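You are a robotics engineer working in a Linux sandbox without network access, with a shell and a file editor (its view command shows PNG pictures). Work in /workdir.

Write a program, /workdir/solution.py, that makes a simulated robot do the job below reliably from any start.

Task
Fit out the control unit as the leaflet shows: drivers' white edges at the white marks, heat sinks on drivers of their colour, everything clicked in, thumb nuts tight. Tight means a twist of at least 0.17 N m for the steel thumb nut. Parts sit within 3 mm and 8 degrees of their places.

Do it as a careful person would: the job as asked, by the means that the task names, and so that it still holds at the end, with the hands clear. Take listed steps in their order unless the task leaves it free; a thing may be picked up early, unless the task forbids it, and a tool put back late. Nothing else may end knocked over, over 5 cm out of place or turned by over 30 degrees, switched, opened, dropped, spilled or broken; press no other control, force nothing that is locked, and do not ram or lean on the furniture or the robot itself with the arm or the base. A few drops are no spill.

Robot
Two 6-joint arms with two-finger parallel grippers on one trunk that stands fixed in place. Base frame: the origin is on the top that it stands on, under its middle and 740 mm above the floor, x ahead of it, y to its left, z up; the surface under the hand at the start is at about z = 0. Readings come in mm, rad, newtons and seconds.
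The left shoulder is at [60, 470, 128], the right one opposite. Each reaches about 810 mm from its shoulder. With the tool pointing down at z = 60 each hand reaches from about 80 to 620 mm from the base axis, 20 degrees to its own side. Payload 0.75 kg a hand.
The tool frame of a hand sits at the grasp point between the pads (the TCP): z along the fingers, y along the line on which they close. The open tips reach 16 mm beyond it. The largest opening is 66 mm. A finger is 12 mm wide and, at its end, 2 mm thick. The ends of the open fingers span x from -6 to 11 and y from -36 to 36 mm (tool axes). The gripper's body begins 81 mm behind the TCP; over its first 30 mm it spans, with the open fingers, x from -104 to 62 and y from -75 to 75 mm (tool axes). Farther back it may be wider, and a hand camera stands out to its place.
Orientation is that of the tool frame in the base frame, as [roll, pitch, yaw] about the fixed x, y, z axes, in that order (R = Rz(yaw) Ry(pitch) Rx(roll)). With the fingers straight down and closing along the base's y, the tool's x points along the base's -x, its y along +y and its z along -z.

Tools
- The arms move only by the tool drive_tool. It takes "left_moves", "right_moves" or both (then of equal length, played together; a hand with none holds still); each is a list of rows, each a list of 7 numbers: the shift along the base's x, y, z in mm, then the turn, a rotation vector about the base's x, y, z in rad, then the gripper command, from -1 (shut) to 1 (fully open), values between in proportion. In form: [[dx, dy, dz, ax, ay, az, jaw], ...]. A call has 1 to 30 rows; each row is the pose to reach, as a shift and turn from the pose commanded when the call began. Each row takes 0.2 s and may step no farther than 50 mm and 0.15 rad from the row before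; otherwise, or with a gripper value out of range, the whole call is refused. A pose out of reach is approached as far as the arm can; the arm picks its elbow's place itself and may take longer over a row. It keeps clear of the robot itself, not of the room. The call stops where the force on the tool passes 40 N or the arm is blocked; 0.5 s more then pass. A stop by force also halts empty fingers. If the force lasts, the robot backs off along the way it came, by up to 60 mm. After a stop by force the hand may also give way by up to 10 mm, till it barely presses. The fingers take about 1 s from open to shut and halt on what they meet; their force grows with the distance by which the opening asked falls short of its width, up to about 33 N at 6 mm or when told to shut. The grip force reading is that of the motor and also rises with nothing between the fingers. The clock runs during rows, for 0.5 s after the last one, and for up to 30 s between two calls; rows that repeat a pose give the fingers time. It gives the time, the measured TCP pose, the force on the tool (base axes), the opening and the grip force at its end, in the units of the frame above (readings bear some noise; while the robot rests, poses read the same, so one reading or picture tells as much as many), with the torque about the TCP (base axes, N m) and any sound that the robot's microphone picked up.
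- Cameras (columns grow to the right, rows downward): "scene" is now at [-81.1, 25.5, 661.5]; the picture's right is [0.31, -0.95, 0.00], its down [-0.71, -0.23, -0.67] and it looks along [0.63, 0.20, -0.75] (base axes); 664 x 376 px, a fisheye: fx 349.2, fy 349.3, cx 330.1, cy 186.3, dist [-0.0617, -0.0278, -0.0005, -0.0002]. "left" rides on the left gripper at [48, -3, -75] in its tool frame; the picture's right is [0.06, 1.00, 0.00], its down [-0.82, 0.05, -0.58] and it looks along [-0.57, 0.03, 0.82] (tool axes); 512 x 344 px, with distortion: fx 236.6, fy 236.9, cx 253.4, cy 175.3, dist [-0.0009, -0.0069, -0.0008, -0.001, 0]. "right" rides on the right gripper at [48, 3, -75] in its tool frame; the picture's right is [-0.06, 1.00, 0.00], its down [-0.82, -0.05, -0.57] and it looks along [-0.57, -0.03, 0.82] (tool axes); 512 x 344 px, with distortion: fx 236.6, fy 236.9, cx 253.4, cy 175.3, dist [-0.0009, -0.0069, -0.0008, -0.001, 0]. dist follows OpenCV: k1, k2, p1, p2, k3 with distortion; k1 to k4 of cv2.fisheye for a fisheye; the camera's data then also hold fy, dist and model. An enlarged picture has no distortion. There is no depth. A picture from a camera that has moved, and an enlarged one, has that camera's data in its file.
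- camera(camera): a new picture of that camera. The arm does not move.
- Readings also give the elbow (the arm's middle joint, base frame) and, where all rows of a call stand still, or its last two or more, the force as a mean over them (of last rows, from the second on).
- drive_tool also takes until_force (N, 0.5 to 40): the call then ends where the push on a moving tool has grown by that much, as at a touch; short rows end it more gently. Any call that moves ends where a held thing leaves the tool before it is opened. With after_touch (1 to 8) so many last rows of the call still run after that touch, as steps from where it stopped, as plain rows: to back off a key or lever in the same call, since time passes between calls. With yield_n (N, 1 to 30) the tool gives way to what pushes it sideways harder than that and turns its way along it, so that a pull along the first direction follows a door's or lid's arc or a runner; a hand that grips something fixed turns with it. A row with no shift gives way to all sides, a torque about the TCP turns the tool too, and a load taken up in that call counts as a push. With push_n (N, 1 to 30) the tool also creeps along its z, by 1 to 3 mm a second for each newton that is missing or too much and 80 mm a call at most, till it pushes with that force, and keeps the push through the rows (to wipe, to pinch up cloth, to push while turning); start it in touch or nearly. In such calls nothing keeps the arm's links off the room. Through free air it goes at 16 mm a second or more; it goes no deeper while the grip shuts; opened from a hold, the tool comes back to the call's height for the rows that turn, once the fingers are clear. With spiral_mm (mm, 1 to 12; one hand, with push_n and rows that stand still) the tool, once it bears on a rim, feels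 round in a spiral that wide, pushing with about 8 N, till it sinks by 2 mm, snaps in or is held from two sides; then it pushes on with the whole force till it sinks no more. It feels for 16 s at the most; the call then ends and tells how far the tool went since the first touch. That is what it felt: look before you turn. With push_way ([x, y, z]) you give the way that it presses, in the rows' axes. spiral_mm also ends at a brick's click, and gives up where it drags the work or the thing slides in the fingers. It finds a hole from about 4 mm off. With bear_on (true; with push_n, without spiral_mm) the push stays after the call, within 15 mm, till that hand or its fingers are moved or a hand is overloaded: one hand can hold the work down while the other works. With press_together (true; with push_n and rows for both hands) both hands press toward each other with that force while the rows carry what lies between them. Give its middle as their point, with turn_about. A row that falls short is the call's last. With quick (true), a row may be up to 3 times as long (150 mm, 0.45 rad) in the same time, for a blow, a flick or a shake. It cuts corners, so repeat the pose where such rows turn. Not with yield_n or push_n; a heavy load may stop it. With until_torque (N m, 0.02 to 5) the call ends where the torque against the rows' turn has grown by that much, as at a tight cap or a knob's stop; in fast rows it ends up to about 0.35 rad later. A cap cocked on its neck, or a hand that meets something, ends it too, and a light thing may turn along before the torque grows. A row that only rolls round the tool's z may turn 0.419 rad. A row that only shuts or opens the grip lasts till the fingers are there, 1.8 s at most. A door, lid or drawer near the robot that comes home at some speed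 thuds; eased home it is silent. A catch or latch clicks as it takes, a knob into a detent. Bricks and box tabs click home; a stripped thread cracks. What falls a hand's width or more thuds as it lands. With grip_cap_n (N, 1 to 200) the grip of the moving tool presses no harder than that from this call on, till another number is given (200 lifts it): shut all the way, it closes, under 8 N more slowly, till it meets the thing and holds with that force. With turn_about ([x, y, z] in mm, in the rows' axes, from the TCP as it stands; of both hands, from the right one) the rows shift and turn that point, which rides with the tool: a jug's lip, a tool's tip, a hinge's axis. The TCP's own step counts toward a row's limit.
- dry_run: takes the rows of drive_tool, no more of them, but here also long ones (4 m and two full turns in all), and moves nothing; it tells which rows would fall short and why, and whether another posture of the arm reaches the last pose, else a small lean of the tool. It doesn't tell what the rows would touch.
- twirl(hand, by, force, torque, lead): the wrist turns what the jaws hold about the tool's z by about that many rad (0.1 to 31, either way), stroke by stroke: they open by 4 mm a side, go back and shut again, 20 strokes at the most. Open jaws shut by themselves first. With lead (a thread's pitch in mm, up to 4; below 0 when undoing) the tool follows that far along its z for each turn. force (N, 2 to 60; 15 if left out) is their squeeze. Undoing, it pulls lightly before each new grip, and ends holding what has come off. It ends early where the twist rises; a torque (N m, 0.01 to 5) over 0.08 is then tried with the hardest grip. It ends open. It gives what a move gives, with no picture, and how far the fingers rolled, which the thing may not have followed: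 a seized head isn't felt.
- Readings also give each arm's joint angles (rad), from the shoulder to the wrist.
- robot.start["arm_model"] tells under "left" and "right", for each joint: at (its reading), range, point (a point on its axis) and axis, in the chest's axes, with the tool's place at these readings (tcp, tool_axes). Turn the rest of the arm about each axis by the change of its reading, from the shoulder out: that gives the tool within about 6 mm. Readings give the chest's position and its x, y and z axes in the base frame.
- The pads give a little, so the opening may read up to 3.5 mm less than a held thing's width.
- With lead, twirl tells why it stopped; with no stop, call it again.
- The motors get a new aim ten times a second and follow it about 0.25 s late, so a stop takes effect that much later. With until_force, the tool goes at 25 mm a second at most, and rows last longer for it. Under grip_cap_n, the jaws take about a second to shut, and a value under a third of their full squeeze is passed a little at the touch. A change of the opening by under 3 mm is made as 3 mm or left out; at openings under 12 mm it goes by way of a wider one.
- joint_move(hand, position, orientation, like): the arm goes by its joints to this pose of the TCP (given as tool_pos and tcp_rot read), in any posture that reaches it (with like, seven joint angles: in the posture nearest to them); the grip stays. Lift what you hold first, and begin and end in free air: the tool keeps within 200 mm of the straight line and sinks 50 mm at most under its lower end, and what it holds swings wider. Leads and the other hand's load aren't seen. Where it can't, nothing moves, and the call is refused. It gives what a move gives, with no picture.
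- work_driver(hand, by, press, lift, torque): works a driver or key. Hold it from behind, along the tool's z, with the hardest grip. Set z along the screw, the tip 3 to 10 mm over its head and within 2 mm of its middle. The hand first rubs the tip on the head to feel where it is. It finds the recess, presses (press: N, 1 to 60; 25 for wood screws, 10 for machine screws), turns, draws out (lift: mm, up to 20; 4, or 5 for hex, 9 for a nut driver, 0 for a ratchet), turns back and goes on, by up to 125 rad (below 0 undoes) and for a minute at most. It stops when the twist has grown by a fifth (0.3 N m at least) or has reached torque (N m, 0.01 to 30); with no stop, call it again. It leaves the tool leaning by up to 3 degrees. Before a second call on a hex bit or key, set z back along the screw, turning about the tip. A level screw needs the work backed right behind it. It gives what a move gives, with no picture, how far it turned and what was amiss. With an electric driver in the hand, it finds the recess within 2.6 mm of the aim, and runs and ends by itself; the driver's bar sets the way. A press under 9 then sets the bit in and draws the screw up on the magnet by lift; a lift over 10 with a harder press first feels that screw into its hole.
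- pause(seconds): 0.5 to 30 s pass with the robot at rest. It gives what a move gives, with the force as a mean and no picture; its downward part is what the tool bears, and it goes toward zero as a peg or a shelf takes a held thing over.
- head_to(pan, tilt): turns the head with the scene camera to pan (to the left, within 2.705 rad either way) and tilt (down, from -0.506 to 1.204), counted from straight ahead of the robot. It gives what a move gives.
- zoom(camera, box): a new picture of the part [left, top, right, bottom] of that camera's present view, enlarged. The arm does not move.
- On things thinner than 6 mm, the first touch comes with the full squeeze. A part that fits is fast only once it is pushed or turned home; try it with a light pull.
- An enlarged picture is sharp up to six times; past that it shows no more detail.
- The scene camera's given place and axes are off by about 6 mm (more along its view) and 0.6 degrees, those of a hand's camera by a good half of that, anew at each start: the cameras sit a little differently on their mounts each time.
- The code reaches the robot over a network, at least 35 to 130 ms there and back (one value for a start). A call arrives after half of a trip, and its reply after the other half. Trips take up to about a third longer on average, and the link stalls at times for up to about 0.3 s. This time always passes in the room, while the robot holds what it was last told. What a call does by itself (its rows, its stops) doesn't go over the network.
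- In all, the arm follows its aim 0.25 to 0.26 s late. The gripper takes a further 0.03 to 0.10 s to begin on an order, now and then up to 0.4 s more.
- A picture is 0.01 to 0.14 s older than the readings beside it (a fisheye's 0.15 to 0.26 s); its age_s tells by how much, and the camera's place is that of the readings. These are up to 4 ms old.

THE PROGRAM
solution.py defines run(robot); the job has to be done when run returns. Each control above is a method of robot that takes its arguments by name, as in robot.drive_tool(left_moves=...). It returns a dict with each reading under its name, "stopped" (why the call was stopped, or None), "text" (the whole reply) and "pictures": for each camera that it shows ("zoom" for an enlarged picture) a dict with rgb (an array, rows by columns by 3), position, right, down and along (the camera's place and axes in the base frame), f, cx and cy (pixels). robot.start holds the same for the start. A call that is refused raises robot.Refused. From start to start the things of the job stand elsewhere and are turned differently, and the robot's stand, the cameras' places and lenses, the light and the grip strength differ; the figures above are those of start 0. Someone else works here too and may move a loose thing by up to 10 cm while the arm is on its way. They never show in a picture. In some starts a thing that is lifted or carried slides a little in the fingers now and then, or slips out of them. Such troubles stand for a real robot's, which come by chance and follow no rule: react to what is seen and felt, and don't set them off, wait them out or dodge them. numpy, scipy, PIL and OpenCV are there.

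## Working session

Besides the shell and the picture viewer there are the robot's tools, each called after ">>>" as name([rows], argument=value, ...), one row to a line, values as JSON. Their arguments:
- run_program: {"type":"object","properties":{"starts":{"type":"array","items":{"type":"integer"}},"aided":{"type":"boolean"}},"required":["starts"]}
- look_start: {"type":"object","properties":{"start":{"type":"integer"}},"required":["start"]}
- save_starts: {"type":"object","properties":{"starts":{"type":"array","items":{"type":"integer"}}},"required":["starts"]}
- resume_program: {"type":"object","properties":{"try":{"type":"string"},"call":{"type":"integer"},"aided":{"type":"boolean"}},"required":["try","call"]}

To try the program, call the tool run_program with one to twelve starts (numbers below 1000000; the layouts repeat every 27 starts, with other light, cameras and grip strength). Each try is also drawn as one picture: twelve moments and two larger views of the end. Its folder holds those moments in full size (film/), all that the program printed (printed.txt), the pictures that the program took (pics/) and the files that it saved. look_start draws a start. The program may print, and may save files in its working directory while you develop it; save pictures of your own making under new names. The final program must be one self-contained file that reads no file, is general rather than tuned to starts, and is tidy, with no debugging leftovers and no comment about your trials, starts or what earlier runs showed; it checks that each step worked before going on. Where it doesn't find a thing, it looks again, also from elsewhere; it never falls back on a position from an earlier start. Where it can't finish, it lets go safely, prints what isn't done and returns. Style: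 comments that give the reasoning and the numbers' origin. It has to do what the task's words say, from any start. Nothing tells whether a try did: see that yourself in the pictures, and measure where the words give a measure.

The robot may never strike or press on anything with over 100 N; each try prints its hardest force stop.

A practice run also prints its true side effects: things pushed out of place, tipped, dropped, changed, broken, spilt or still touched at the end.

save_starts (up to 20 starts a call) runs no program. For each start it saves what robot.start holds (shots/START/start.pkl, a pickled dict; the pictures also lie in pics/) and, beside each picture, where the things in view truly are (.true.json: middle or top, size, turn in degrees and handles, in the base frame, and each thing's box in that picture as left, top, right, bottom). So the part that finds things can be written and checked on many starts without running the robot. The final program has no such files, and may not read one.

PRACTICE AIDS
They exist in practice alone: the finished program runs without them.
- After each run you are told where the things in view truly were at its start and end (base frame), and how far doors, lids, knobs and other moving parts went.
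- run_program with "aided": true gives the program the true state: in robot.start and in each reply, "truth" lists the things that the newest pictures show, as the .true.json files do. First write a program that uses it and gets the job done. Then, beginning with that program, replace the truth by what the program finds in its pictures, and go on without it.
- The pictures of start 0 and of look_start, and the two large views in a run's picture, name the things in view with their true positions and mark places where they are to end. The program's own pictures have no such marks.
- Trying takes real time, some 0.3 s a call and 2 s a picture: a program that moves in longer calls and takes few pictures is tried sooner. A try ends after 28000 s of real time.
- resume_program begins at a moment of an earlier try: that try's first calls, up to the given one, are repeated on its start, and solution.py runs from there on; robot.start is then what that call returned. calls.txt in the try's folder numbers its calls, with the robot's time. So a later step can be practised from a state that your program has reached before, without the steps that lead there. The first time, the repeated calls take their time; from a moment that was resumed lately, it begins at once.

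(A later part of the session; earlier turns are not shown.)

```bash
cd /workdir && cat src/70_skills* src/90_job*
```

```text
# ------------------------------------------------------------------ seeing, taking and fitting a part

GOOD = 0.45     # least share of its edges that a thing must show to count as seen; true fits show 0.6 to 0.9
NUT_OPENING = 32
NUT_TWIST = 0.17 + 0.025 + 0.03     # N m: the task's twist, the roll joint's own friction and the reading's noise


class Watcher(Planner):
    """Looks at things from close by, with the hands' cameras."""

    def near(self, point, distance, but=None):
        return [(shape, T) for shape, T in self.bodies(but) if shape.distance(carry(inv(T), [point]))[0] < distance]

    def see_loose(self, arm, part, spread, place=None):
        """Finds a loose part within so many mm of where it is thought to be, or of that place."""
        middle = carry(part.T, part.shape.middle) if place is None else place
        view, hand = arm.look(middle, part.shape.radius + spread + 4), arm.bodies()
        for shape, T in self.racks.items():
            if spread > 15 and nearest(middle[None], [(shape, T)]) < 40:
                others = [(p.shape, p.T) for p in self.parts if p.T is not None]
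                found = fit(view, shape, T, stiffness([6, 6, 1.5, 0.3, 0.3, 2], T[:3, :3]), 6, others + hand, hand)
                log('  rack', found.score, found.count, gap(T, found.T))
                if found.score > GOOD and found.count > 60:
                    self.racks[shape] = flat(*found.T[:2, 3], yaw_of(found.T))
        known, spot = self.near(middle, 100 + spread, but=part), spot_under(middle, self.unit)
        propped = nearest(middle[None], known, 200) < part.shape.radius + max(spread - 20, 5)
        best, standing = None, [(UNIT, self.unit), (LEAFLET, self.leaflet), *self.seated(), *self.racks.items()]
        for guesses in ([part.T], part.usual_poses(spot), part.any_poses(spot))[spread > 15:]:
            if best and best.score > (0.68 if propped else 0.55):
                break
            sigmas = [4, 4, 4, 12, 12, 12] if propped or best else [4, 4, 1.5, *[0.1 if part.kind == 'nut' else 1] * 2, 10]
            found = locate(view, part.shape, guesses, spread, sigmas, known, hand, tries=4 + len(guesses) // 30, edges=propped)
            for _ in range(2):
                found.T = fit(view, part.shape, found.T, stiffness(sigmas, found.T[:3, :3]), 1.0, known + hand, hand).T
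            still = fit(view, part.shape, found.T, stiffness([0.1] * 6), 0.1, known + hand, hand)
            # A few edges can fit by chance, and nothing lies inside the table or another thing, pins aside.
            points = carry(found.T, part.shape.edge_at[part.shape.edge_at[:, 2] >= 0])
            found.score = still.score * (still.count > 70 and min(points[:, 2].min() + 3, nearest(points, standing)) > -4.5)
            log('  see', part.name, len(guesses), found.score, found.share, carry(found.T, part.shape.middle), 'moved', carry(found.T, part.shape.middle) - middle,
                'tilt', np.arccos(np.abs(found.T[2, :3]).max()) / DEG)
            if best is None or found.score > best.score + 0.04:
                best = found
        if best.score < GOOD or best.share < 0.08:
            return False
        part.T = best.T if part.T is None else part.turned_like(best.T, part.T)
        return True

    def inspect(self, part, place, spread):
        """Goes and looks for the part within so many mm of a place."""
        place = spot_under(place, self.unit) + [0, 0, 8]
        for arm in sorted(self.arms, key=lambda arm: norm(place - SHOULDER[arm.side])):
            for q in self.viewpoints(arm, place, 140 + part.shape.radius + spread, 1) if arm.held is None else ():
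                self.park(self.other(arm))
                arm.open_to(66)
                self.travel(arm, q)
                arm.follow([q] * 3)
                return self.see_loose(arm, part, spread, place)
        return False

    def search(self, part):
        """Looks for a part that the scene camera has missed: where there are hints of it, on the racks and
        the unit, where it shows badly, and at last all over the table."""
        places = [(hint, 45) for hint in part.hints]
        for shape, T in [*self.racks.items(), (UNIT, self.unit)]:
            places += [(carry(T, (x, 0, 0)), 60) for x in (0, 80, -80)]
        grid = [np.array([x, y, 0.0]) for x in range(0, 601, 150) for y in range(-600, 601, 150)]
        last = part.hints[0] if part.hints else np.zeros(3)
        places += [(place, 90) for place in sorted(grid, key=lambda place: norm(place - last)) if nearest(place[None], self.fixed) > 0]
        if not any(self.inspect(part, place, spread) for place, spread in places):
            raise Trouble(f'the {part.name} is nowhere to be seen')

    def see_held(self, arm, view=None):
        """Finds how the part sits between the fingers. It may have slid along the pads and turned about the line between them."""
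        part, T, hand = arm.held, arm.T, arm.bodies()[:1]
        view = view or arm.look(carry(T @ arm.grip, part.shape.corners), 10)
        expected, known = T @ arm.taken, self.near(T[:3, 3], 150) + hand
        if part.kind == 'nut':
            # Its knurls blur its size, so the picture only tells its direction. On the tool's axis, that gives its depth.
            found = best_fit(view, part.shape, [expected @ shift(z=z) for z in (0, -2, 2, -4, 4)],
                             stiffness([0.05, 0.05, 3, 0.1, 0.1, 0.1]), 1.5, known, hand)
            log('  held nut', found.score, found.count, gap(expected, found.T))
            if found.score < 0.25:
                arm.grasp = arm.grasp._replace(cost=CARRY_ONLY)
            arm.grip = inv(T) @ found.T
            return
        prior = stiffness([1.5, 0.7, 0.8, 1.5, 3, 1.5], arm.taken[:3, :3])

        def turned(angle):
            return T @ shift(*TIP) @ pose(ry(angle * DEG)) @ shift(*-TIP) @ arm.taken

        # Seen from one side, a pose that is turned and nearer fits almost as well as the true one. So each look
        # starts afresh from the grip as it was taken, and another grip has to fit clearly better.
        best = fit(view, part.shape, expected, prior, 1.2, known, hand)
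        log('  held', part.name, best.score, best.count, gap(inv(arm.taken), inv(best.T) @ T) / [1, 1, 1, DEG, DEG, DEG], 'opening', arm.opening)
        before = fit(view, part.shape, T @ arm.grip, stiffness([0.03] * 6), 0.1, known, hand)
        log('   before', before.score)
        if arm.grip is not arm.taken and before.score > best.score - 0.03:
            best = before
        if best.score < 0.6:
            fits = [fit(view, part.shape, turned(a), prior / 4, 2.5, known, hand, expected) for a in (0, -7, 7)]
            fits.append(locate(view, part.shape, [turned(a) for a in range(-40, 41, 8)], 8, [3, 3, 3, 6, 6, 6], known, hand, level=False))
            again = max((fit(view, part.shape, found.T, prior, 1.0, known, hand) for found in fits), key=lambda f: f.score)
            log('  held again', again.score, again.count, gap(inv(arm.taken), inv(again.T) @ T) / [1, 1, 1, DEG, DEG, DEG])
            if again.score > max(best.score + 0.15, 0.5) and again.count > 0.6 * best.count:
                best = again
                arm.hold(part, arm.grasp, part.turned_like(inv(T) @ best.T, arm.taken))
        arm.grip = part.turned_like(inv(T) @ best.T, arm.taken) if best.score > 0.25 else arm.taken

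    def see_unit(self, arm, view):
        """Finds the unit from the piece of it in the view. It is light, and may have slid by some mm under a push."""
        def level(T):
            return flat(*T[:2, 3], yaw_of(T))

        hand = arm.bodies()
        found = fit(view, UNIT, self.unit, stiffness([3, 3, 0.7, 0.2, 0.2, 1]), 2.5, self.seated() + hand, hand, level(self.unit), 1000)
        if found.score < 0.55:
            for step_xy in itertools.product((0, -5, 5, -10, 10), repeat=2):
                self.unit, before = shift(*step_xy) @ self.unit, self.unit
                again = fit(view, UNIT, self.unit, stiffness([8, 8, 0.7, 0.2, 0.2, 3]), 3.5, self.seated() + hand, hand, level(self.unit))
                found, self.unit = max(found, again, key=lambda f: f.score - 0.05 * (f is again)), before
        log('  unit', found.score, found.count, gap(self.unit, found.T) / [1, 1, 1, DEG, DEG, DEG], 'z', found.T[2, 3])
        if found.score < 0.38:
            raise Lost('the unit is not where it was')
        self.unit = found.T

    def see_seated(self, arm, part):
        """The pose of a part that was let go of in its seat, or None if it isn't near there."""
        view = arm.look(carry(self.unit @ part.seat, part.shape.corners), 20)
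        self.see_unit(arm, view)
        seat, hand = self.unit @ part.seat, arm.bodies()
        lean = min(5 * DEG, 3 / part.shape.radius)
        starts = [EYE] + [shift(z=1) @ pose(R(side * lean)) for R in (rx, ry) for side in SIDES]
        starts += [] if part.clicked else [shift(z=2.5), shift(z=part.rim)]
        found = best_fit(view, part.shape, [seat @ start for start in starts], stiffness([1, 1, 0.6 if part.clicked else 1.5, 3, 3, 3]),
                         1.5, [(UNIT, self.unit), *self.seated(part), *hand], hand)
        log('  seated', part.name, found.score, found.count, gap(seat, found.T) / [1, 1, 1, DEG, DEG, DEG])
        return found.T if found.score > 0.4 else None

    def nut_height(self, arm, part):
        """How far above the bridge a nut stands on its stud."""
        view = arm.look(carry(self.unit @ part.seat, (0, 0, NUT_TOP)), 45)
        self.see_unit(arm, view)
        seat, hand = self.unit @ part.seat, arm.bodies()
        found = max((fit(view, part.shape, seat @ shift(z=height), stiffness([0.2, 0.2, 3, 0.1, 0.1, 0.1]), 1.5,
                         [(UNIT, self.unit), *self.seated(part), *hand], hand) for height in (0, 3, 6)), key=lambda f: f.score)
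        log('  nut height', found.score, gap(seat, found.T))
        if found.score < 0.2:
            part.seated = False
            raise Lost(f'the {part.name} is not on its stud')
        return gap(seat, found.T)[2]


class Worker(Watcher):
    """Handles the parts."""

    def close_on(self, arm, part, T, grasp, look):
        """Brings the open fingers round the part at T and shuts them. look() gives its pose from close by."""
        # The tips stop 6 mm short of the part's nearest corner for the last look.
        short = TIP[2] - carry(inv(grasp.T), part.shape.corners[np.linalg.norm(part.shape.corners - grasp.T[:3, 3], axis=1) < 50])[:, 2].min(initial=0) + 6
        for _ in range(3):
            way = (T @ grasp.T)[:3, 2]
            arm.settle(pulled_back(T @ grasp.T, short), way)
            T = look()
            miss = gap(arm.T @ shift(*TIP), pulled_back(T @ grasp.T, short) @ shift(*TIP))
            if norm(miss[:2]) < 3.0 and norm(miss[3:5]) < 4 * DEG and abs(miss[5]) < 6 * DEG:
                break
        target, opening = T @ grasp.T, arm.opening

        def to_go():
            return (carry(target, TIP) - carry(arm.T, TIP)) @ way

        arm.trim(target, way, TIP, 15, 0.7)
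        for spare in (3.0, 0.3):
            arm.steer(target, way, TIP, max(to_go() - spare, 0))
        if to_go() > 1.2:
            arm.steer(target, way, TIP, min(to_go(), 3))
        arm.trim(target, way, TIP, 15, 1.3)
        log('  at part', gap(T @ grasp.T, arm.T) / [1, 1, 1, DEG, DEG, DEG], arm.reading('force'))
        if to_go() > 2.5:
            self.let_go(arm, opening, -way)
            raise Trouble(f'the fingers do not get round the {part.name}')
        arm.open_to(0)
        log('  shut', arm.opening, arm.reading('gripper_force'), gap(T @ grasp.T, arm.T) / [1, 1, 1, DEG, DEG, DEG])
        # The pads give by up to 3.5 mm.
        if not max(grasp.width - (4.5 if grasp.cost < ASIDE_ONLY else 12), 1.5) < arm.opening < grasp.width + 2:
            shut = arm.opening
            self.let_go(arm, opening, -way)
            raise Trouble(f'the fingers shut to {shut} mm on the {part.name}')
        arm.hold(part, grasp, inv(arm.T) @ T)

    def approach(self, option, part):
        """Goes to where the option begins and looks at the part. Tells whether the option is still good."""
        arm, grasp = option.arm, option.grasp
        part.T = option.T
        self.park(self.other(arm))
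        arm.open_to(min(option.opening + 20, 66))
        self.travel(arm, arm.solve(arm.within_reach(pulled_back(part.T @ grasp.T, 45))))
        arm.follow([arm.aim] * 2)
        if not self.see_loose(arm, part, 25):
            raise Lost(f'the {part.name} is not where it was')
        again = self.options(arm, part, [part.T], [grasp], 8)
        return bool(again) and again[0].cost < option.cost + 4 and norm(gap(option.T, part.T)[3:]) < 20 * DEG

    def take(self, option, part):
        arm = option.arm

        def look():
            if not self.see_loose(arm, part, 4):
                raise Lost(f'the {part.name} is not where it was')
            return part.T

        part.failures[arm.side, option.grasp.number] += 1
        arm.open_to(option.opening)
        self.close_on(arm, part, part.T, option.grasp, look)
        if part.kind == 'nut' and option.grasp.cost < CARRY_ONLY:
            self.centre(arm)
        start = arm.T
        arm.glide([shift(z=z) @ start for z in (2, 5, 9, 15, 25)])
        part.failures[arm.side, option.grasp.number] -= 1
        self.see_held(arm)

    def roll_room(self, arm, angles, opening, bodies):
        """The least room that the hand has at these angles of its roll joint."""
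        return min(min(self.clearance(arm, np.r_[arm.q[:5], angle], opening, bodies)) for angle in angles)

    def centre(self, arm):
        """Grips a nut that stands on the table again, a quarter turn on. That pushes it onto the axis of the wrist."""
        part, bodies, start, depth = arm.held, self.bodies(), arm.aim, arm.grip[2, 3]
        turns = [turn for turn in (np.pi / 2, -np.pi / 2) if abs(start[5] + turn) < HIGHEST[5]]
        turn = max(turns, key=lambda turn: self.roll_room(arm, start[5] + np.linspace(0, turn, 7), NUT_OPENING, bodies))
        if self.roll_room(arm, start[5] + np.linspace(0, turn, 7), NUT_OPENING, bodies) < 0.5:
            arm.grasp = arm.grasp._replace(cost=CARRY_ONLY)
            return
        arm.open_to(NUT_OPENING)
        arm.roll_to(start[5] + turn)
        arm.open_to(0)
        arm.hold(part, arm.grasp, pose(arm.grip[:3, :3], (-arm.flange[0, 3], 0, depth)))

    def let_go(self, arm, opening, way):
        """Opens the fingers and draws them off along way."""
        arm.held = None
        arm.open_to(opening)
        start = arm.T
        arm.glide([shift(*way * d) @ start for d in (2, 5, 9, 15, 25, 40, 40)])
        arm.rested()

    def lay_down(self, option):
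        arm, part = option.arm, option.arm.held

        def target(height):
            return shift(z=height) @ option.T @ inv(arm.grip)

        def lowest():
            return min(carry(arm.T @ arm.grip, part.shape.corners)[:, 2].min(), carry(arm.T, hand_points(round(arm.opening))[0])[:, 2].min())
< truncated lines 256-354 >
... feel_in(self, arm, seat):
        """Lowers the part past the rim of its seat. Where it bears on the rim, it is lifted and tried a little aside."""
        part, point, heard = arm.held, arm.grip[:3, 3], len(self.link.sounds)
        probes = [np.zeros(3)] + [1.5 * rz(k * np.pi / 3)[:, 0] for k in (0, 3, 1, 4, 2, 5)]
        # A nut's depth in the fingers is unsure, so a first touch beside the hole finds the stud's top.
        probes, top = ([np.array([2.6, 0, 0])] + probes, -np.inf) if part.kind == 'nut' else (probes, part.rim)

        def inside():
            log('  height', gap(self.unit @ seat, arm.T @ arm.grip) / [1, 1, 1, DEG, DEG, DEG], arm.reading('force'))
            return self.height(arm, seat) < top - 1.8 or self.link.snapped(heard)

        for k, probe in enumerate(probes):
            for _ in range(4):
                if k and self.height(arm, seat) < top + 1.5:
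                    arm.dip(point, self.height(arm, seat) - top - 4, 0)
            if probe.any() or k:
                arm.trim(self.unit @ seat @ shift(*probe) @ shift(z=part.rim) @ inv(arm.grip), -UP, point, part.shape.radius, 0.3,
                         self.height(arm, seat) - part.rim)
            arm.dip(point, max(self.height(arm, seat) - part.rim, 0), 4)
            if not inside():
                arm.dip(point, 0, 6)
            if not inside() and part.rim and top > -np.inf:
                arm.rock(point, 8)
            if inside() or not part.rim:
                return
            top = max(top, self.height(arm, seat))
        self.give_up(arm)

    def give_up(self, arm):
        """After two such tries the part is laid down and taken anew."""
        arm.grasp = arm.grasp._replace(cost=arm.grasp.cost + CARRY_ONLY / 2)
        raise Trouble(f'the {arm.held.name} does not go in')

    def leave(self, arm, opening):
        """Lets go of a part in its seat."""
        arm.held.seated = True
        arm.relax()
        self.let_go(arm, opening, UP)

    def click_in(self, option, seat):
        arm, part, heard = option.arm, option.arm.held, len(self.link.sounds)
        point = arm.grip[:3, 3]

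        def stalled():
            log('  height', gap(self.unit @ seat, arm.T @ arm.grip) / [1, 1, 1, DEG, DEG, DEG], arm.reading('force'))
            # The sockets' funnels end about 3 mm above the seat, and their catches are 2 mm above it.
            return part.rim and self.height(arm, seat) > 2.6 and not self.link.snapped(heard)

        try:
            self.feel_in(arm, seat)
            if stalled():
                arm.dip(point, 0, 8)
            # Pins bind in a funnel rather than slide down it; rocking walks them down.
            for force in (8, 10, 10, 12, 12, 14, 14):
                if stalled():
                    arm.rock(point, force)
            if not self.link.snapped(heard):
                self.press(arm, point, (8, 13, 18) if self.height(arm, seat) > 4 else (8, 13, 18, 22, 26, 30))
            if stalled():
                self.give_up(arm)
        except Trouble:
            if not self.link.snapped(heard):
                raise
        part.clicked = self.link.snapped(heard)
        log('  sounds', self.link.sounds[heard:])
        self.leave(arm, option.opening)
        self.finish(arm, part)

    def finish(self, arm, part):
        """Checks a part that was left in its seat, and presses it home if it has not clicked or is not level."""
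        for turn in range(4):
            T = self.see_seated(arm, part)
            seat = self.unit @ part.seat
            off = gap(seat, seat if T is None else T)
            if part.clicked and T is not None and norm(off[:3]) < (2, 2.5, 3, 3)[turn] and norm(off[3:]) < (4.5, 6, 8, 8)[turn] * DEG:
                break
            pokes = [o for a in self.arms for o in self.options(a, part, [seat], pokes_of(part, off[3:]), 12)]
            if turn == 3 - part.clicked or not pokes or norm(off[:2]) > 2.5 or off[2] > max(part.rim - 1, 3.5):
                break
            arm = self.poke(part, min(pokes, key=lambda o: o.cost + 5 * (o.arm is not arm)), off[2])
        # What has clicked holds fast: pulling at it would only drag the unit.
        part.fitted = part.clicked
        if not part.fitted:
            part.seated, part.T = False, seat if T is None else T
            raise Trouble(f'the {part.name} has not clicked in')

    def poke(self, part, option, height):
        """Presses down, with the shut fingertips, a part that stands so much too high."""
        arm, target = option.arm, shift(z=height) @ option.T @ option.grasp.T

        def drop():
            return (carry(arm.T, TIP) - carry(target, TIP))[2]

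        self.park(self.other(arm))
        self.travel(arm, arm.solve(arm.within_reach(shift(z=30) @ target)))
        arm.open_to(0)
        arm.settle(shift(z=8) @ target, -UP)
        arm.trim(target, -UP, TIP, 5, 0.5, drop())
        heard = len(self.link.sounds)
        arm.dip(TIP, drop(), 5)
        self.press(arm, TIP, (8, 14) if part.clicked else (8, 14, 20, 26, 32))
        part.clicked |= self.link.snapped(heard)
        arm.relax()
        self.let_go(arm, 0, UP)
        arm.open_to(36)
        return arm

    def set_on_studs(self, option, seat):
        arm, part = option.arm, option.arm.held
        self.feel_in(arm, seat)
        for _ in range(5):
            arm.steer(self.unit @ seat @ inv(arm.grip), -UP, arm.grip[:3, 3], np.clip(self.height(arm, seat) + 1, 0, 5))
            log('  height', gap(self.unit @ seat, arm.T @ arm.grip) / [1, 1, 1, DEG, DEG, DEG], arm.reading('force'))
        self.press(arm, arm.grip[:3, 3], (4, 8))
        self.leave(arm, option.opening)
        self.check_bridge(arm, part)

    def check_bridge(self, arm, part):
        T = self.see_seated(arm, part)
        seat = self.unit @ part.seat
        part.fitted = T is not None and np.abs(carry(inv(seat) @ T, part.shape.corners) - part.shape.corners).max() < 3
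        if not part.fitted:
            part.seated, part.T = False, seat if T is None else T
            raise Trouble(f'the {part.name} has not gone down on the studs')

    def screw_on(self, option, seat):
        arm, part = option.arm, option.arm.held
        self.feel_in(arm, seat)
        arm.held, part.seated = None, True
        self.tighten(arm, part)

    def return_to(self, part):
        """Goes on with a part that was left in its seat when a mishap came in between."""
        options = self.fittings(part)
        if not options:
            raise Trouble(f'no hand reaches the {part.name}')
        arm, seat = options[0].arm, inv(self.unit) @ options[0].T
        point, level = TIP * [0, 0, 1], carry(options[0].T, (0, 0, 6.5))[2]

        def target():
            return self.unit @ seat @ options[0].grasp.T

        self.park(self.other(arm))
        arm.open_to(NUT_OPENING + 6)
        self.travel(arm, arm.dipped(arm.solve(target()), point, level + 50))
        if part.kind != 'nut':
            arm.follow([arm.aim] * 2)
            return (self.check_bridge if part.kind == 'bridge' else self.finish)(arm, part)
        for height in (45, 20):
            arm.come_in(arm.place(arm.dipped(arm.solve(target()), point, level + height)), -UP)
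            self.nut_height(arm, part)
        arm.trim(target(), -UP, point, 15, 0.7, carry(arm.T, point)[2] - level)
        arm.dip(point, carry(arm.T, point)[2] - level, 0)
        arm.open_to(0)
        self.tighten(arm, part)

    def tighten(self, arm, part):
        """Runs the nut down with the roll joint alone, while the other joints stay stuck where they are. Strokes of
        three quarters of a turn, or of one where there is no room, make each grip square to the last: so the
        fingers keep the hand centred. The pads slip at about 0.25 N m, and that is the twist the nut gets."""
        def tips():
            return carry(inv(self.unit @ part.seat) @ arm.T, TIP)[2]

        def twist(angle, **options):
            return -arm.T[:3, 2] @ arm.roll_to(angle, **options)[f'{arm.side}_ft_torque']

        def tight():
            # The nut keeps the highest twist; two readings of it guard against their noise.
            return len(twists) > 1 and np.mean(sorted(twists)[-2:]) > NUT_TWIST

        opening, around = NUT_OPENING + 6, [(LEAFLET, self.leaflet), (HAND_BODY, self.other(arm).T)]
        strokes = [(-2.5, 1.5 * np.pi - 2.5)] + [(arm.q[5] + a, arm.q[5] + a + np.pi / 2) for a in np.linspace(-np.pi / 2, 0, 5)]
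        first, last = max(strokes, key=lambda s: min(self.roll_room(arm, np.linspace(s[0], s[1] + 0.6, 20), opening, around), 6)
                          - 9 * (s[0] < -2.8 or s[1] > 2.3))
        twists = []
        arm.relax()
        # Its M6 thread goes 1 mm a turn and has 6 mm to go.
        for _ in range(round(9 * 2 * np.pi / (last - first))):
            if not arm.rests or not 19 < arm.opening < 26:
                break
            # Unless the hand leans on it, the nut draws the light unit up off the table or turns it.
            arm.dip(TIP, 0, 4, arm.aim)
            try:
                twist(max(last, arm.aim[5]), until_torque=0.15)
            except Stopped as stop:
                if 'torque' not in str(stop):
                    raise
                arm.dip(TIP, 0, 5)
                while len(twists) < 3 or (len(twists) < 6 and not tight()):
                    twists.append(twist(arm.aim[5] + 0.1))
                log('  twists', np.array(twists), tips())
                break
            log('  stroke', tips(), carry(inv(self.unit @ part.seat) @ arm.T, [0, 0, 16])[:2], arm.q[5], arm.opening)
            arm.follow([np.where(SHOULDER_JOINT, arm.q, arm.aim)] * 2)
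            arm.open_to(opening)
            # The tips go back up the nut's side, clear of the bridge. While the shoulder sticks, more is asked of it.
            extra = 0
            for _ in range(6):
                before = tips()
                if not 5 < before < 9.5:
                    arm.dip(TIP, before - 7 + np.copysign(extra, before - 7), 0, arm.aim)
                    extra = extra + 2 if abs(tips() - before) < 1 else 0
            arm.roll_to(first)
            arm.open_to(0)
        arm.relax()
        self.let_go(arm, opening, UP)
        part.fitted = self.nut_height(arm, part) < 2.5 and tight()

# ------------------------------------------------------------------ the job

class Job(Worker):
    def plan(self, part):
        """A route to the part's seat, or else a detour that begins with its first entry, or None."""
        fittings = self.fittings(part)
        return self.route(part, self.takings(part, part.T), fittings) or self.detour(part, self.takings(part, part.T, np.inf), fittings)

    def fetch(self, part):
        """Takes the part up, and passes it on if it has to be turned."""
        plan = None if part.T is None else self.plan(part)
        if plan is None:
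            if part.T is None or not self.inspect(part, carry(part.T, part.shape.middle), 25):
                self.search(part)
            plan = self.plan(part)
        for _ in range(3):
            if plan is None:
                raise Trouble(f'no hand can take the {part.name} where it lies')
            log('PLAN', part.name, len(plan), plan[0].arm.side, plan[0].grasp.axis, plan[0].grasp.cost, plan[0].cost, plan[-1].arm.side, plan[-1].grasp.cost, plan[-1].cost)
            if self.approach(plan[0], part):
                break
            plan = self.plan(part)
        else:
            raise Trouble(f'the {part.name} looks different from each side')
        self.take(plan[0], part)
        if len(plan) == 2:
            self.put_aside(plan[0].arm)
        elif plan[1] is not None:
            self.hand_over(plan[0].arm, plan[1], plan[2])

    def put_aside(self, arm):
        """Lays the held part down where it can be taken better."""
        part = arm.held
        held = Option(0, arm, arm.grasp._replace(T=inv(arm.grip)), arm.T @ arm.grip, arm.opening)
        detour = self.detour(part, [held], self.fittings(part))
        if detour is None:
            raise Trouble(f'there is no room to lay the {part.name} down')
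        log('ASIDE', part.name, detour[1].T[:3, 3])
        self.lay_down(detour[1])

    def deliver(self, arm):
        """Fits the held part if the way it is held allows that."""
        part = arm.held
        fittings = [option for option in self.fittings(part) if option.arm is arm and option.grasp.number == arm.grasp.number
                    and self.still_fits(arm, inv(self.unit) @ option.T)]
        if not fittings:
            return self.put_aside(arm)
        seat = inv(self.unit) @ fittings[0].T
        self.line_up(arm, seat)
        {'bridge': self.set_on_studs, 'nut': self.screw_on}.get(part.kind, self.click_in)(fittings[0], seat)

    def back_off(self):
        """After a mishap, takes both hands away from whatever they may be touching."""
        for arm in sorted(self.arms, key=lambda arm: arm.held is not None):
            arm.relax()
            if arm.T[2, 3] < 230:
                start = arm.T
                way = UP if arm.held else -start[:3, 2]
                arm.glide([shift(*way * d) @ start for d in (3, 8, 15, 30, 30)])
            arm.rested()

    def install(self, part):
        mishap = None
        for _ in range(10):
            try:
                if mishap:
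                    self.back_off()
                    if isinstance(mishap, Lost) or (part.T is None and not part.seated and not self.holder(part)):
                        self.survey()
                    mishap = None
                if part.seated:
                    self.return_to(part)
                elif not self.holder(part):
                    self.fetch(part)
                if self.holder(part):
                    self.deliver(self.holder(part))
            except Trouble as trouble:
                log('TROUBLE', trouble)
                mishap = trouble
            if part.fitted:
                return
        raise mishap or Trouble(f'the {part.name} cannot be brought to its place')

    def clear_hands(self):
        """Lays down whatever is still held, and draws both hands away from the work."""
        for _ in range(3):
            try:
                self.back_off()
                for arm in self.arms:
                    if arm.held:
                        self.put_aside(arm)
                    self.park(arm)
                return
            except Trouble as trouble:
                print(f'While clearing the hands: {trouble}')


def run(robot):
    job = Job(robot)
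    try:
        job.set_up()
        for part in job.parts:
            job.install(part)
    except (Trouble, robot.Refused) as trouble:
        print(f'Giving up: {trouble}')
    if job.unit is not None:
        job.clear_hands()
    missing = [part.name for part in job.parts if not part.fitted]
    print('Not fitted: ' + ', '.join(missing) if missing else 'The control unit is fitted out.')
```

```bash
cd /workdir && sed -n 250,358p src/70_skills.py; cat dev/harness.py; cat lg.sh
```

```text
        def target(height):
            return shift(z=height) @ option.T @ inv(arm.grip)

        def lowest():
            return min(carry(arm.T @ arm.grip, part.shape.corners)[:, 2].min(), carry(arm.T, hand_points(round(arm.opening))[0])[:, 2].min())

        self.park(self.other(arm))
        self.travel(arm, arm.solve(arm.within_reach(target(30))))
        arm.settle(target(10), -UP)
        self.see_held(arm)
        for spare in (3, 0):
            start = arm.T
            arm.glide([shift(z=-d * max(lowest() - spare, 0)) @ start for d in (0.5, 1)])
        part.T = part.resting(option.T[:3, :3], carry(arm.T @ arm.grip, part.shape.middle) * [1, 1, 0])
        self.let_go(arm, option.opening, UP)

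    def hand_over(self, giver, meeting, option):
        """The other hand takes the part from the giver at the meeting pose, by the option's grasp."""
        part, taker, grasp = giver.held, option.arm, option.grasp
        error = EYE     # the two arms' calibrations differ by a little

        def look(spread):
            nonlocal error
            giver.check(self.link.last)
            expected = error @ giver.T @ giver.grip
            view, own = taker.look(carry(expected, part.shape.middle), part.shape.radius + spread + 8), taker.bodies()
            theirs, held = giver.bodies()
            found = fit(view, theirs[0], error @ theirs[1], stiffness([spread] * 3 + [0.5] * 3), spread, [(part.shape, expected), *own], own)
            log('  giver', found.score, found.count, gap(error @ theirs[1], found.T) / [1, 1, 1, DEG, DEG, DEG])
            if found.score > 0.35:
                error = found.T @ inv(theirs[1])
            hands = [(theirs[0], error @ theirs[1]), *own]
            steps = itertools.product((0, -1.5, 1.5, -4, 4)[:3 if found.score > 0.35 and spread < 3 else 5], repeat=2)
            found = best_fit(view, part.shape, [shift(*view.T[:3, :2] @ s) @ error @ held[1] for s in steps],
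                             stiffness([1, 1, 1, 1.5, 1.5, 1.5]), 1.5, hands, hands)
            log('  given', found.score, found.count, gap(error @ held[1], found.T) / [1, 1, 1, DEG, DEG, DEG])
            if found.score < 0.25:
                raise Trouble(f'the {taker.side} hand does not see the {part.name}')
            return found.T

        self.park(taker)
        self.travel(giver, giver.solve(meeting @ inv(giver.grip)))
        giver.follow([giver.aim] * 3)
        self.see_held(giver)
        taker.open_to(max(grasp.width + 12, 15))
        T = giver.T @ giver.grip
        self.travel(taker, taker.solve(pulled_back(T @ grasp.T, 55)))
        taker.follow([taker.aim] * 2)
        self.close_on(taker, part, look(6), grasp, lambda: look(2))
        self.let_go(giver, giver.grasp.width + 12, -giver.T[:3, 2])
        taker.glide([pulled_back(taker.T, d) for d in (5, 15, 30)])
        self.see_held(taker)

    def line_up(self, arm, seat):
        """Brings the held part to where a dip takes it into the mouth of its seat, which is given in the unit's frame."""
        part, mouth = arm.held, max(arm.held.rim - 1, 0)

        def target(height):
            return self.unit @ shift(z=height) @ seat @ inv(arm.grip)

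        def miss():
            q = arm.dipped(arm.q, arm.grip[:3, 3], carry(self.unit @ seat, (0, 0, mouth))[2])
            log('  miss', gap(self.unit @ shift(z=mouth) @ seat, arm.place(q) @ arm.grip) / [1, 1, 1, DEG, DEG, DEG], self.height(arm, seat) - part.rim)
            return gap(self.unit @ shift(z=mouth) @ seat, arm.place(q) @ arm.grip)

        self.park(self.other(arm))
        self.travel(arm, arm.solve(arm.within_reach(target(part.rim + 33))))
        for turn in range(5):
            off = miss()
            if not turn or norm(off[:2]) > 3.5 or norm(off[3:5]) > (1 + 0.5 * turn) * DEG or self.height(arm, seat) < part.rim + 2:
                level = carry(self.unit @ seat, (0, 0, part.rim + 7))[2]
                arm.settle(arm.place(arm.dipped(arm.solve(target(mouth)), arm.grip[:3, 3], level)), -UP)
            arm.trim(target(mouth), -UP, arm.grip[:3, 3], part.shape.radius, 0.35 if turn else 1, self.height(arm, seat) - mouth)
            view = arm.look(carry(self.unit @ seat, [(0, 0, 0), (0, 0, part.rim + 20)]), part.shape.radius + 16)
            self.see_unit(arm, view)
            self.see_held(arm, view)
            if not self.still_fits(arm, seat):
                raise Trouble(f'the {part.name} has slid in the fingers')
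            off = miss()
            if norm(off[:2]) + abs(off[5]) * part.shape.radius < 0.8 and norm(off[3:5]) < (1.5 + 0.5 * turn) * DEG:
                return

    def still_fits(self, arm, seat):
        """Whether the part can be set in as it is now held; the last 2.5 mm can be pressed afterwards."""
        height = arm.held.rim if arm.held.kind == 'nut' else 2.5
        return arm.grasp.cost < CARRY_ONLY and self.options(arm, arm.held, [self.unit @ shift(z=height) @ seat],
                                                            [arm.grasp._replace(T=inv(arm.grip))], arm.held.rim + 5.5 - height)

    def press(self, arm, point, forces):
        """Presses down with that point of the tool, harder step by step, until something snaps."""
        heard = len(self.link.sounds)
        for force in forces:
            try:
                arm.follow([arm.q + SHOULDER_JOINT * friction(arm.q) + arm.leaning(-UP * force, carry(arm.T, point))] * 3)
            except Stopped:
                break
            log('    press', force, arm.reading('force'), carry(arm.T, TIP))
            if self.link.snapped(heard) or norm(arm.reading('force')) > 35:
                break

    def height(self, arm, seat):
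        return gap(self.unit @ seat, arm.T @ arm.grip)[2]

    def feel_in(self, arm, seat):
        """Lowers the part past the rim of its seat. Where it bears on the rim, it is lifted and tried a little aside."""
        part, point, heard = arm.held, arm.grip[:3, 3], len(self.link.sounds)
        probes = [np.zeros(3)] + [1.5 * rz(k * np.pi / 3)[:, 0] for k in (0, 3, 1, 4, 2, 5)]
        # A nut's depth in the fingers is unsure, so a first touch beside the hole finds the stud's top.

# ======== dev harness
import pickle, base64, time, traceback, zlib
np.set_printoptions(precision=2,suppress=True,linewidth=200)
LAST=[0]; LIMIT=[300]; CALLS=[0]; MOVES=[]; VIEWS=[]; ROOM=[None]
TROUBLES=[]
def log(*a):
    if a[0]=='TROUBLE': TROUBLES.append(a)
    print(f'[{CALLS[0]}]',*[np.round(x,2) if isinstance(x,(float,np.floating)) else x for x in a],flush=True)
class Counting:
    def __init__(s,r): s._r=r; s.start=r.start; s.Refused=r.Refused
    def __getattr__(s,n):
        f=getattr(s._r,n)
        def g(**k):
            CALLS[0]+=1; r=f(**k)
            if r.get('stopped'): log('STOPPED',n,r['stopped'][:130])
            t=r.get('text','') if n!='dry_run' else ''
            if CALLS[0]-LAST[0]>LIMIT[0]: raise SystemError('dev limit')
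            if r.get('heard'): log('HEARD',r['heard'])
            if 'short' in t: log('TEXT',[l[-110:] for l in t.split('\n') if 'short' in l])
            if r.get('truth'): TRUTH.update({t['name']:t for t in r['truth']})
            return r
        return g
TRUTH={}
_follow=Arm.follow
def follow(self,aims,**o):
    r=_follow(self,aims,**o); MOVES.append((CALLS[0],self.side,self.aim.copy(),self.q.copy(),self.lead.copy(),self.reading('force'),self.offsets)); return r
Arm.follow=follow
_look=Arm.look
def look(self,*a,**k):
    v=_look(self,*a,**k); v.call=CALLS[0]
    VIEWS.append(dict(call=CALLS[0],side=self.side,T=v.T,tool=self.T,opening=self.opening,tint=self.tint,held=self.held and ROOM[0].parts.index(self.held),grip=self.grip,unit=ROOM[0].unit,f=v.f,c=v.centre)); return v
Arm.look=look
SH={'fuse':FUSE_RACK,'driver':DRIVER_RACK}
def state(room):
    d={k:v for k,v in room.__dict__.items() if k not in('link','arms','parts','racks','fixed')}
    d['racks']={k:room.racks[v] for k,v in SH.items() if v in room.racks}
    d['parts']=[{k:v for k,v in p.__dict__.items() if k!='shape'} for p in room.parts]
    d['arms']=[dict({k:v for k,v in a.__dict__.items() if k not in('link','lens','held','grasp')},held=a.held and room.parts.index(a.held),
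                    grasp=getattr(a,'grasp',None) and tuple(a.grasp),lens={k:v for k,v in a.lens.items() if k!='rgb'}) for a in room.arms]
    d['call']=CALLS[0]; return d
def checkpoint(room,name=''):
    for t in TRUTH.values():
        if name and name.split()[0] in t['name']+' white black orange'*(t['name'] in('relay','square fan','fan bridge')) and name.split()[-1] in t['name']: log('TRUE',t['name'],carry(inv(room.unit),t['centre']),'yaw',round(wrap(t['yaw']*DEG-yaw_of(room.unit))/DEG),'tilt',t['tilt'])
    LAST[0]=CALLS[0]; pickle.dump(state(room),open(f'state_{CALLS[0]}.pkl','wb')); log('CHECKPOINT',name)
def truly(room,side,word):
    r=room.link.robot.camera(camera=side)
    for t in r.get('truth',[]):
        if (word in t['name'] and t['centre'][2]>30) or t['name']=='control unit': log('TRUE',t['name'],t['centre'],t['yaw'],'tilt',t['tilt'],t.get('foot_top_z'))
def restore(cls,robot,d):
    room=cls.__new__(cls); room.link=Link(robot); room.parts=parts_in_order(); LAST[0]=CALLS[0]=d['call']
    room.fixed=[(ARM_BASE, shift(*place[:2])) for place in SHOULDER.values()] + [(HEAD_POST, EYE)]
    room.__dict__.update({k:v for k,v in d.items() if k not in('arms','parts','racks','call')}); room.racks={SH[k]:v for k,v in d['racks'].items()}
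    for p,e in zip(room.parts,d['parts']): p.__dict__.update({k:v for k,v in e.items() if k not in("seat","rim")}); p.seated=p.seated or p.fitted; p.T=None if p.seated else p.T
    room.arms=[]
    for e in d['arms']:
        a=Arm.__new__(Arm); a.rests=0; a.bias=np.zeros(6); a.__dict__.update(e); a.link=room.link; a.lens=dict(e['lens'],rgb=np.zeros((344,512,3),'u1')); a.held=None if e['held'] is None else room.parts[e['held']]
        if e.get('grasp'): a.grasp=Grasp(*e['grasp'])
        room.arms.append(a)
    return room
def harness(robot,cls,body):
    robot=Counting(robot); t0=time.time()
    try:
        if STATE: room=ROOM[0]=restore(cls,robot,pickle.loads(base64.b64decode(STATE)))
        else:
            room=ROOM[0]=cls(robot); room.set_up(); room.link.do('pause',seconds=.5); checkpoint(room,'set up')
        body(room)
    except Exception: print("EXC",[l.strip() for l in traceback.format_exc().split("\n") if l.startswith("  File") or (l and l[0]!=" ")][-7:])
    pickle.dump(dict(moves=MOVES,views=VIEWS),open('dev.pkl','wb')); log('END real',time.time()-t0,'cpu',time.process_time(),'sim',room.link.last['t'])
#!/bin/bash
# lg.sh run from to [regex]
awk -v a=$2 -v b=$3 '{n=substr($1,2)+0; if ($1 !~ /^\[/ || (n>=a && n<=b)) print}' runs/$1*/printed.txt | grep -E "${4:-.}" | grep -vE "rested|travel|settle|would fall short" | sed -E 's/ +/ /g; s/\[ /[/g; s/ \]/]/g' | cut -c1-${W:-170}
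```

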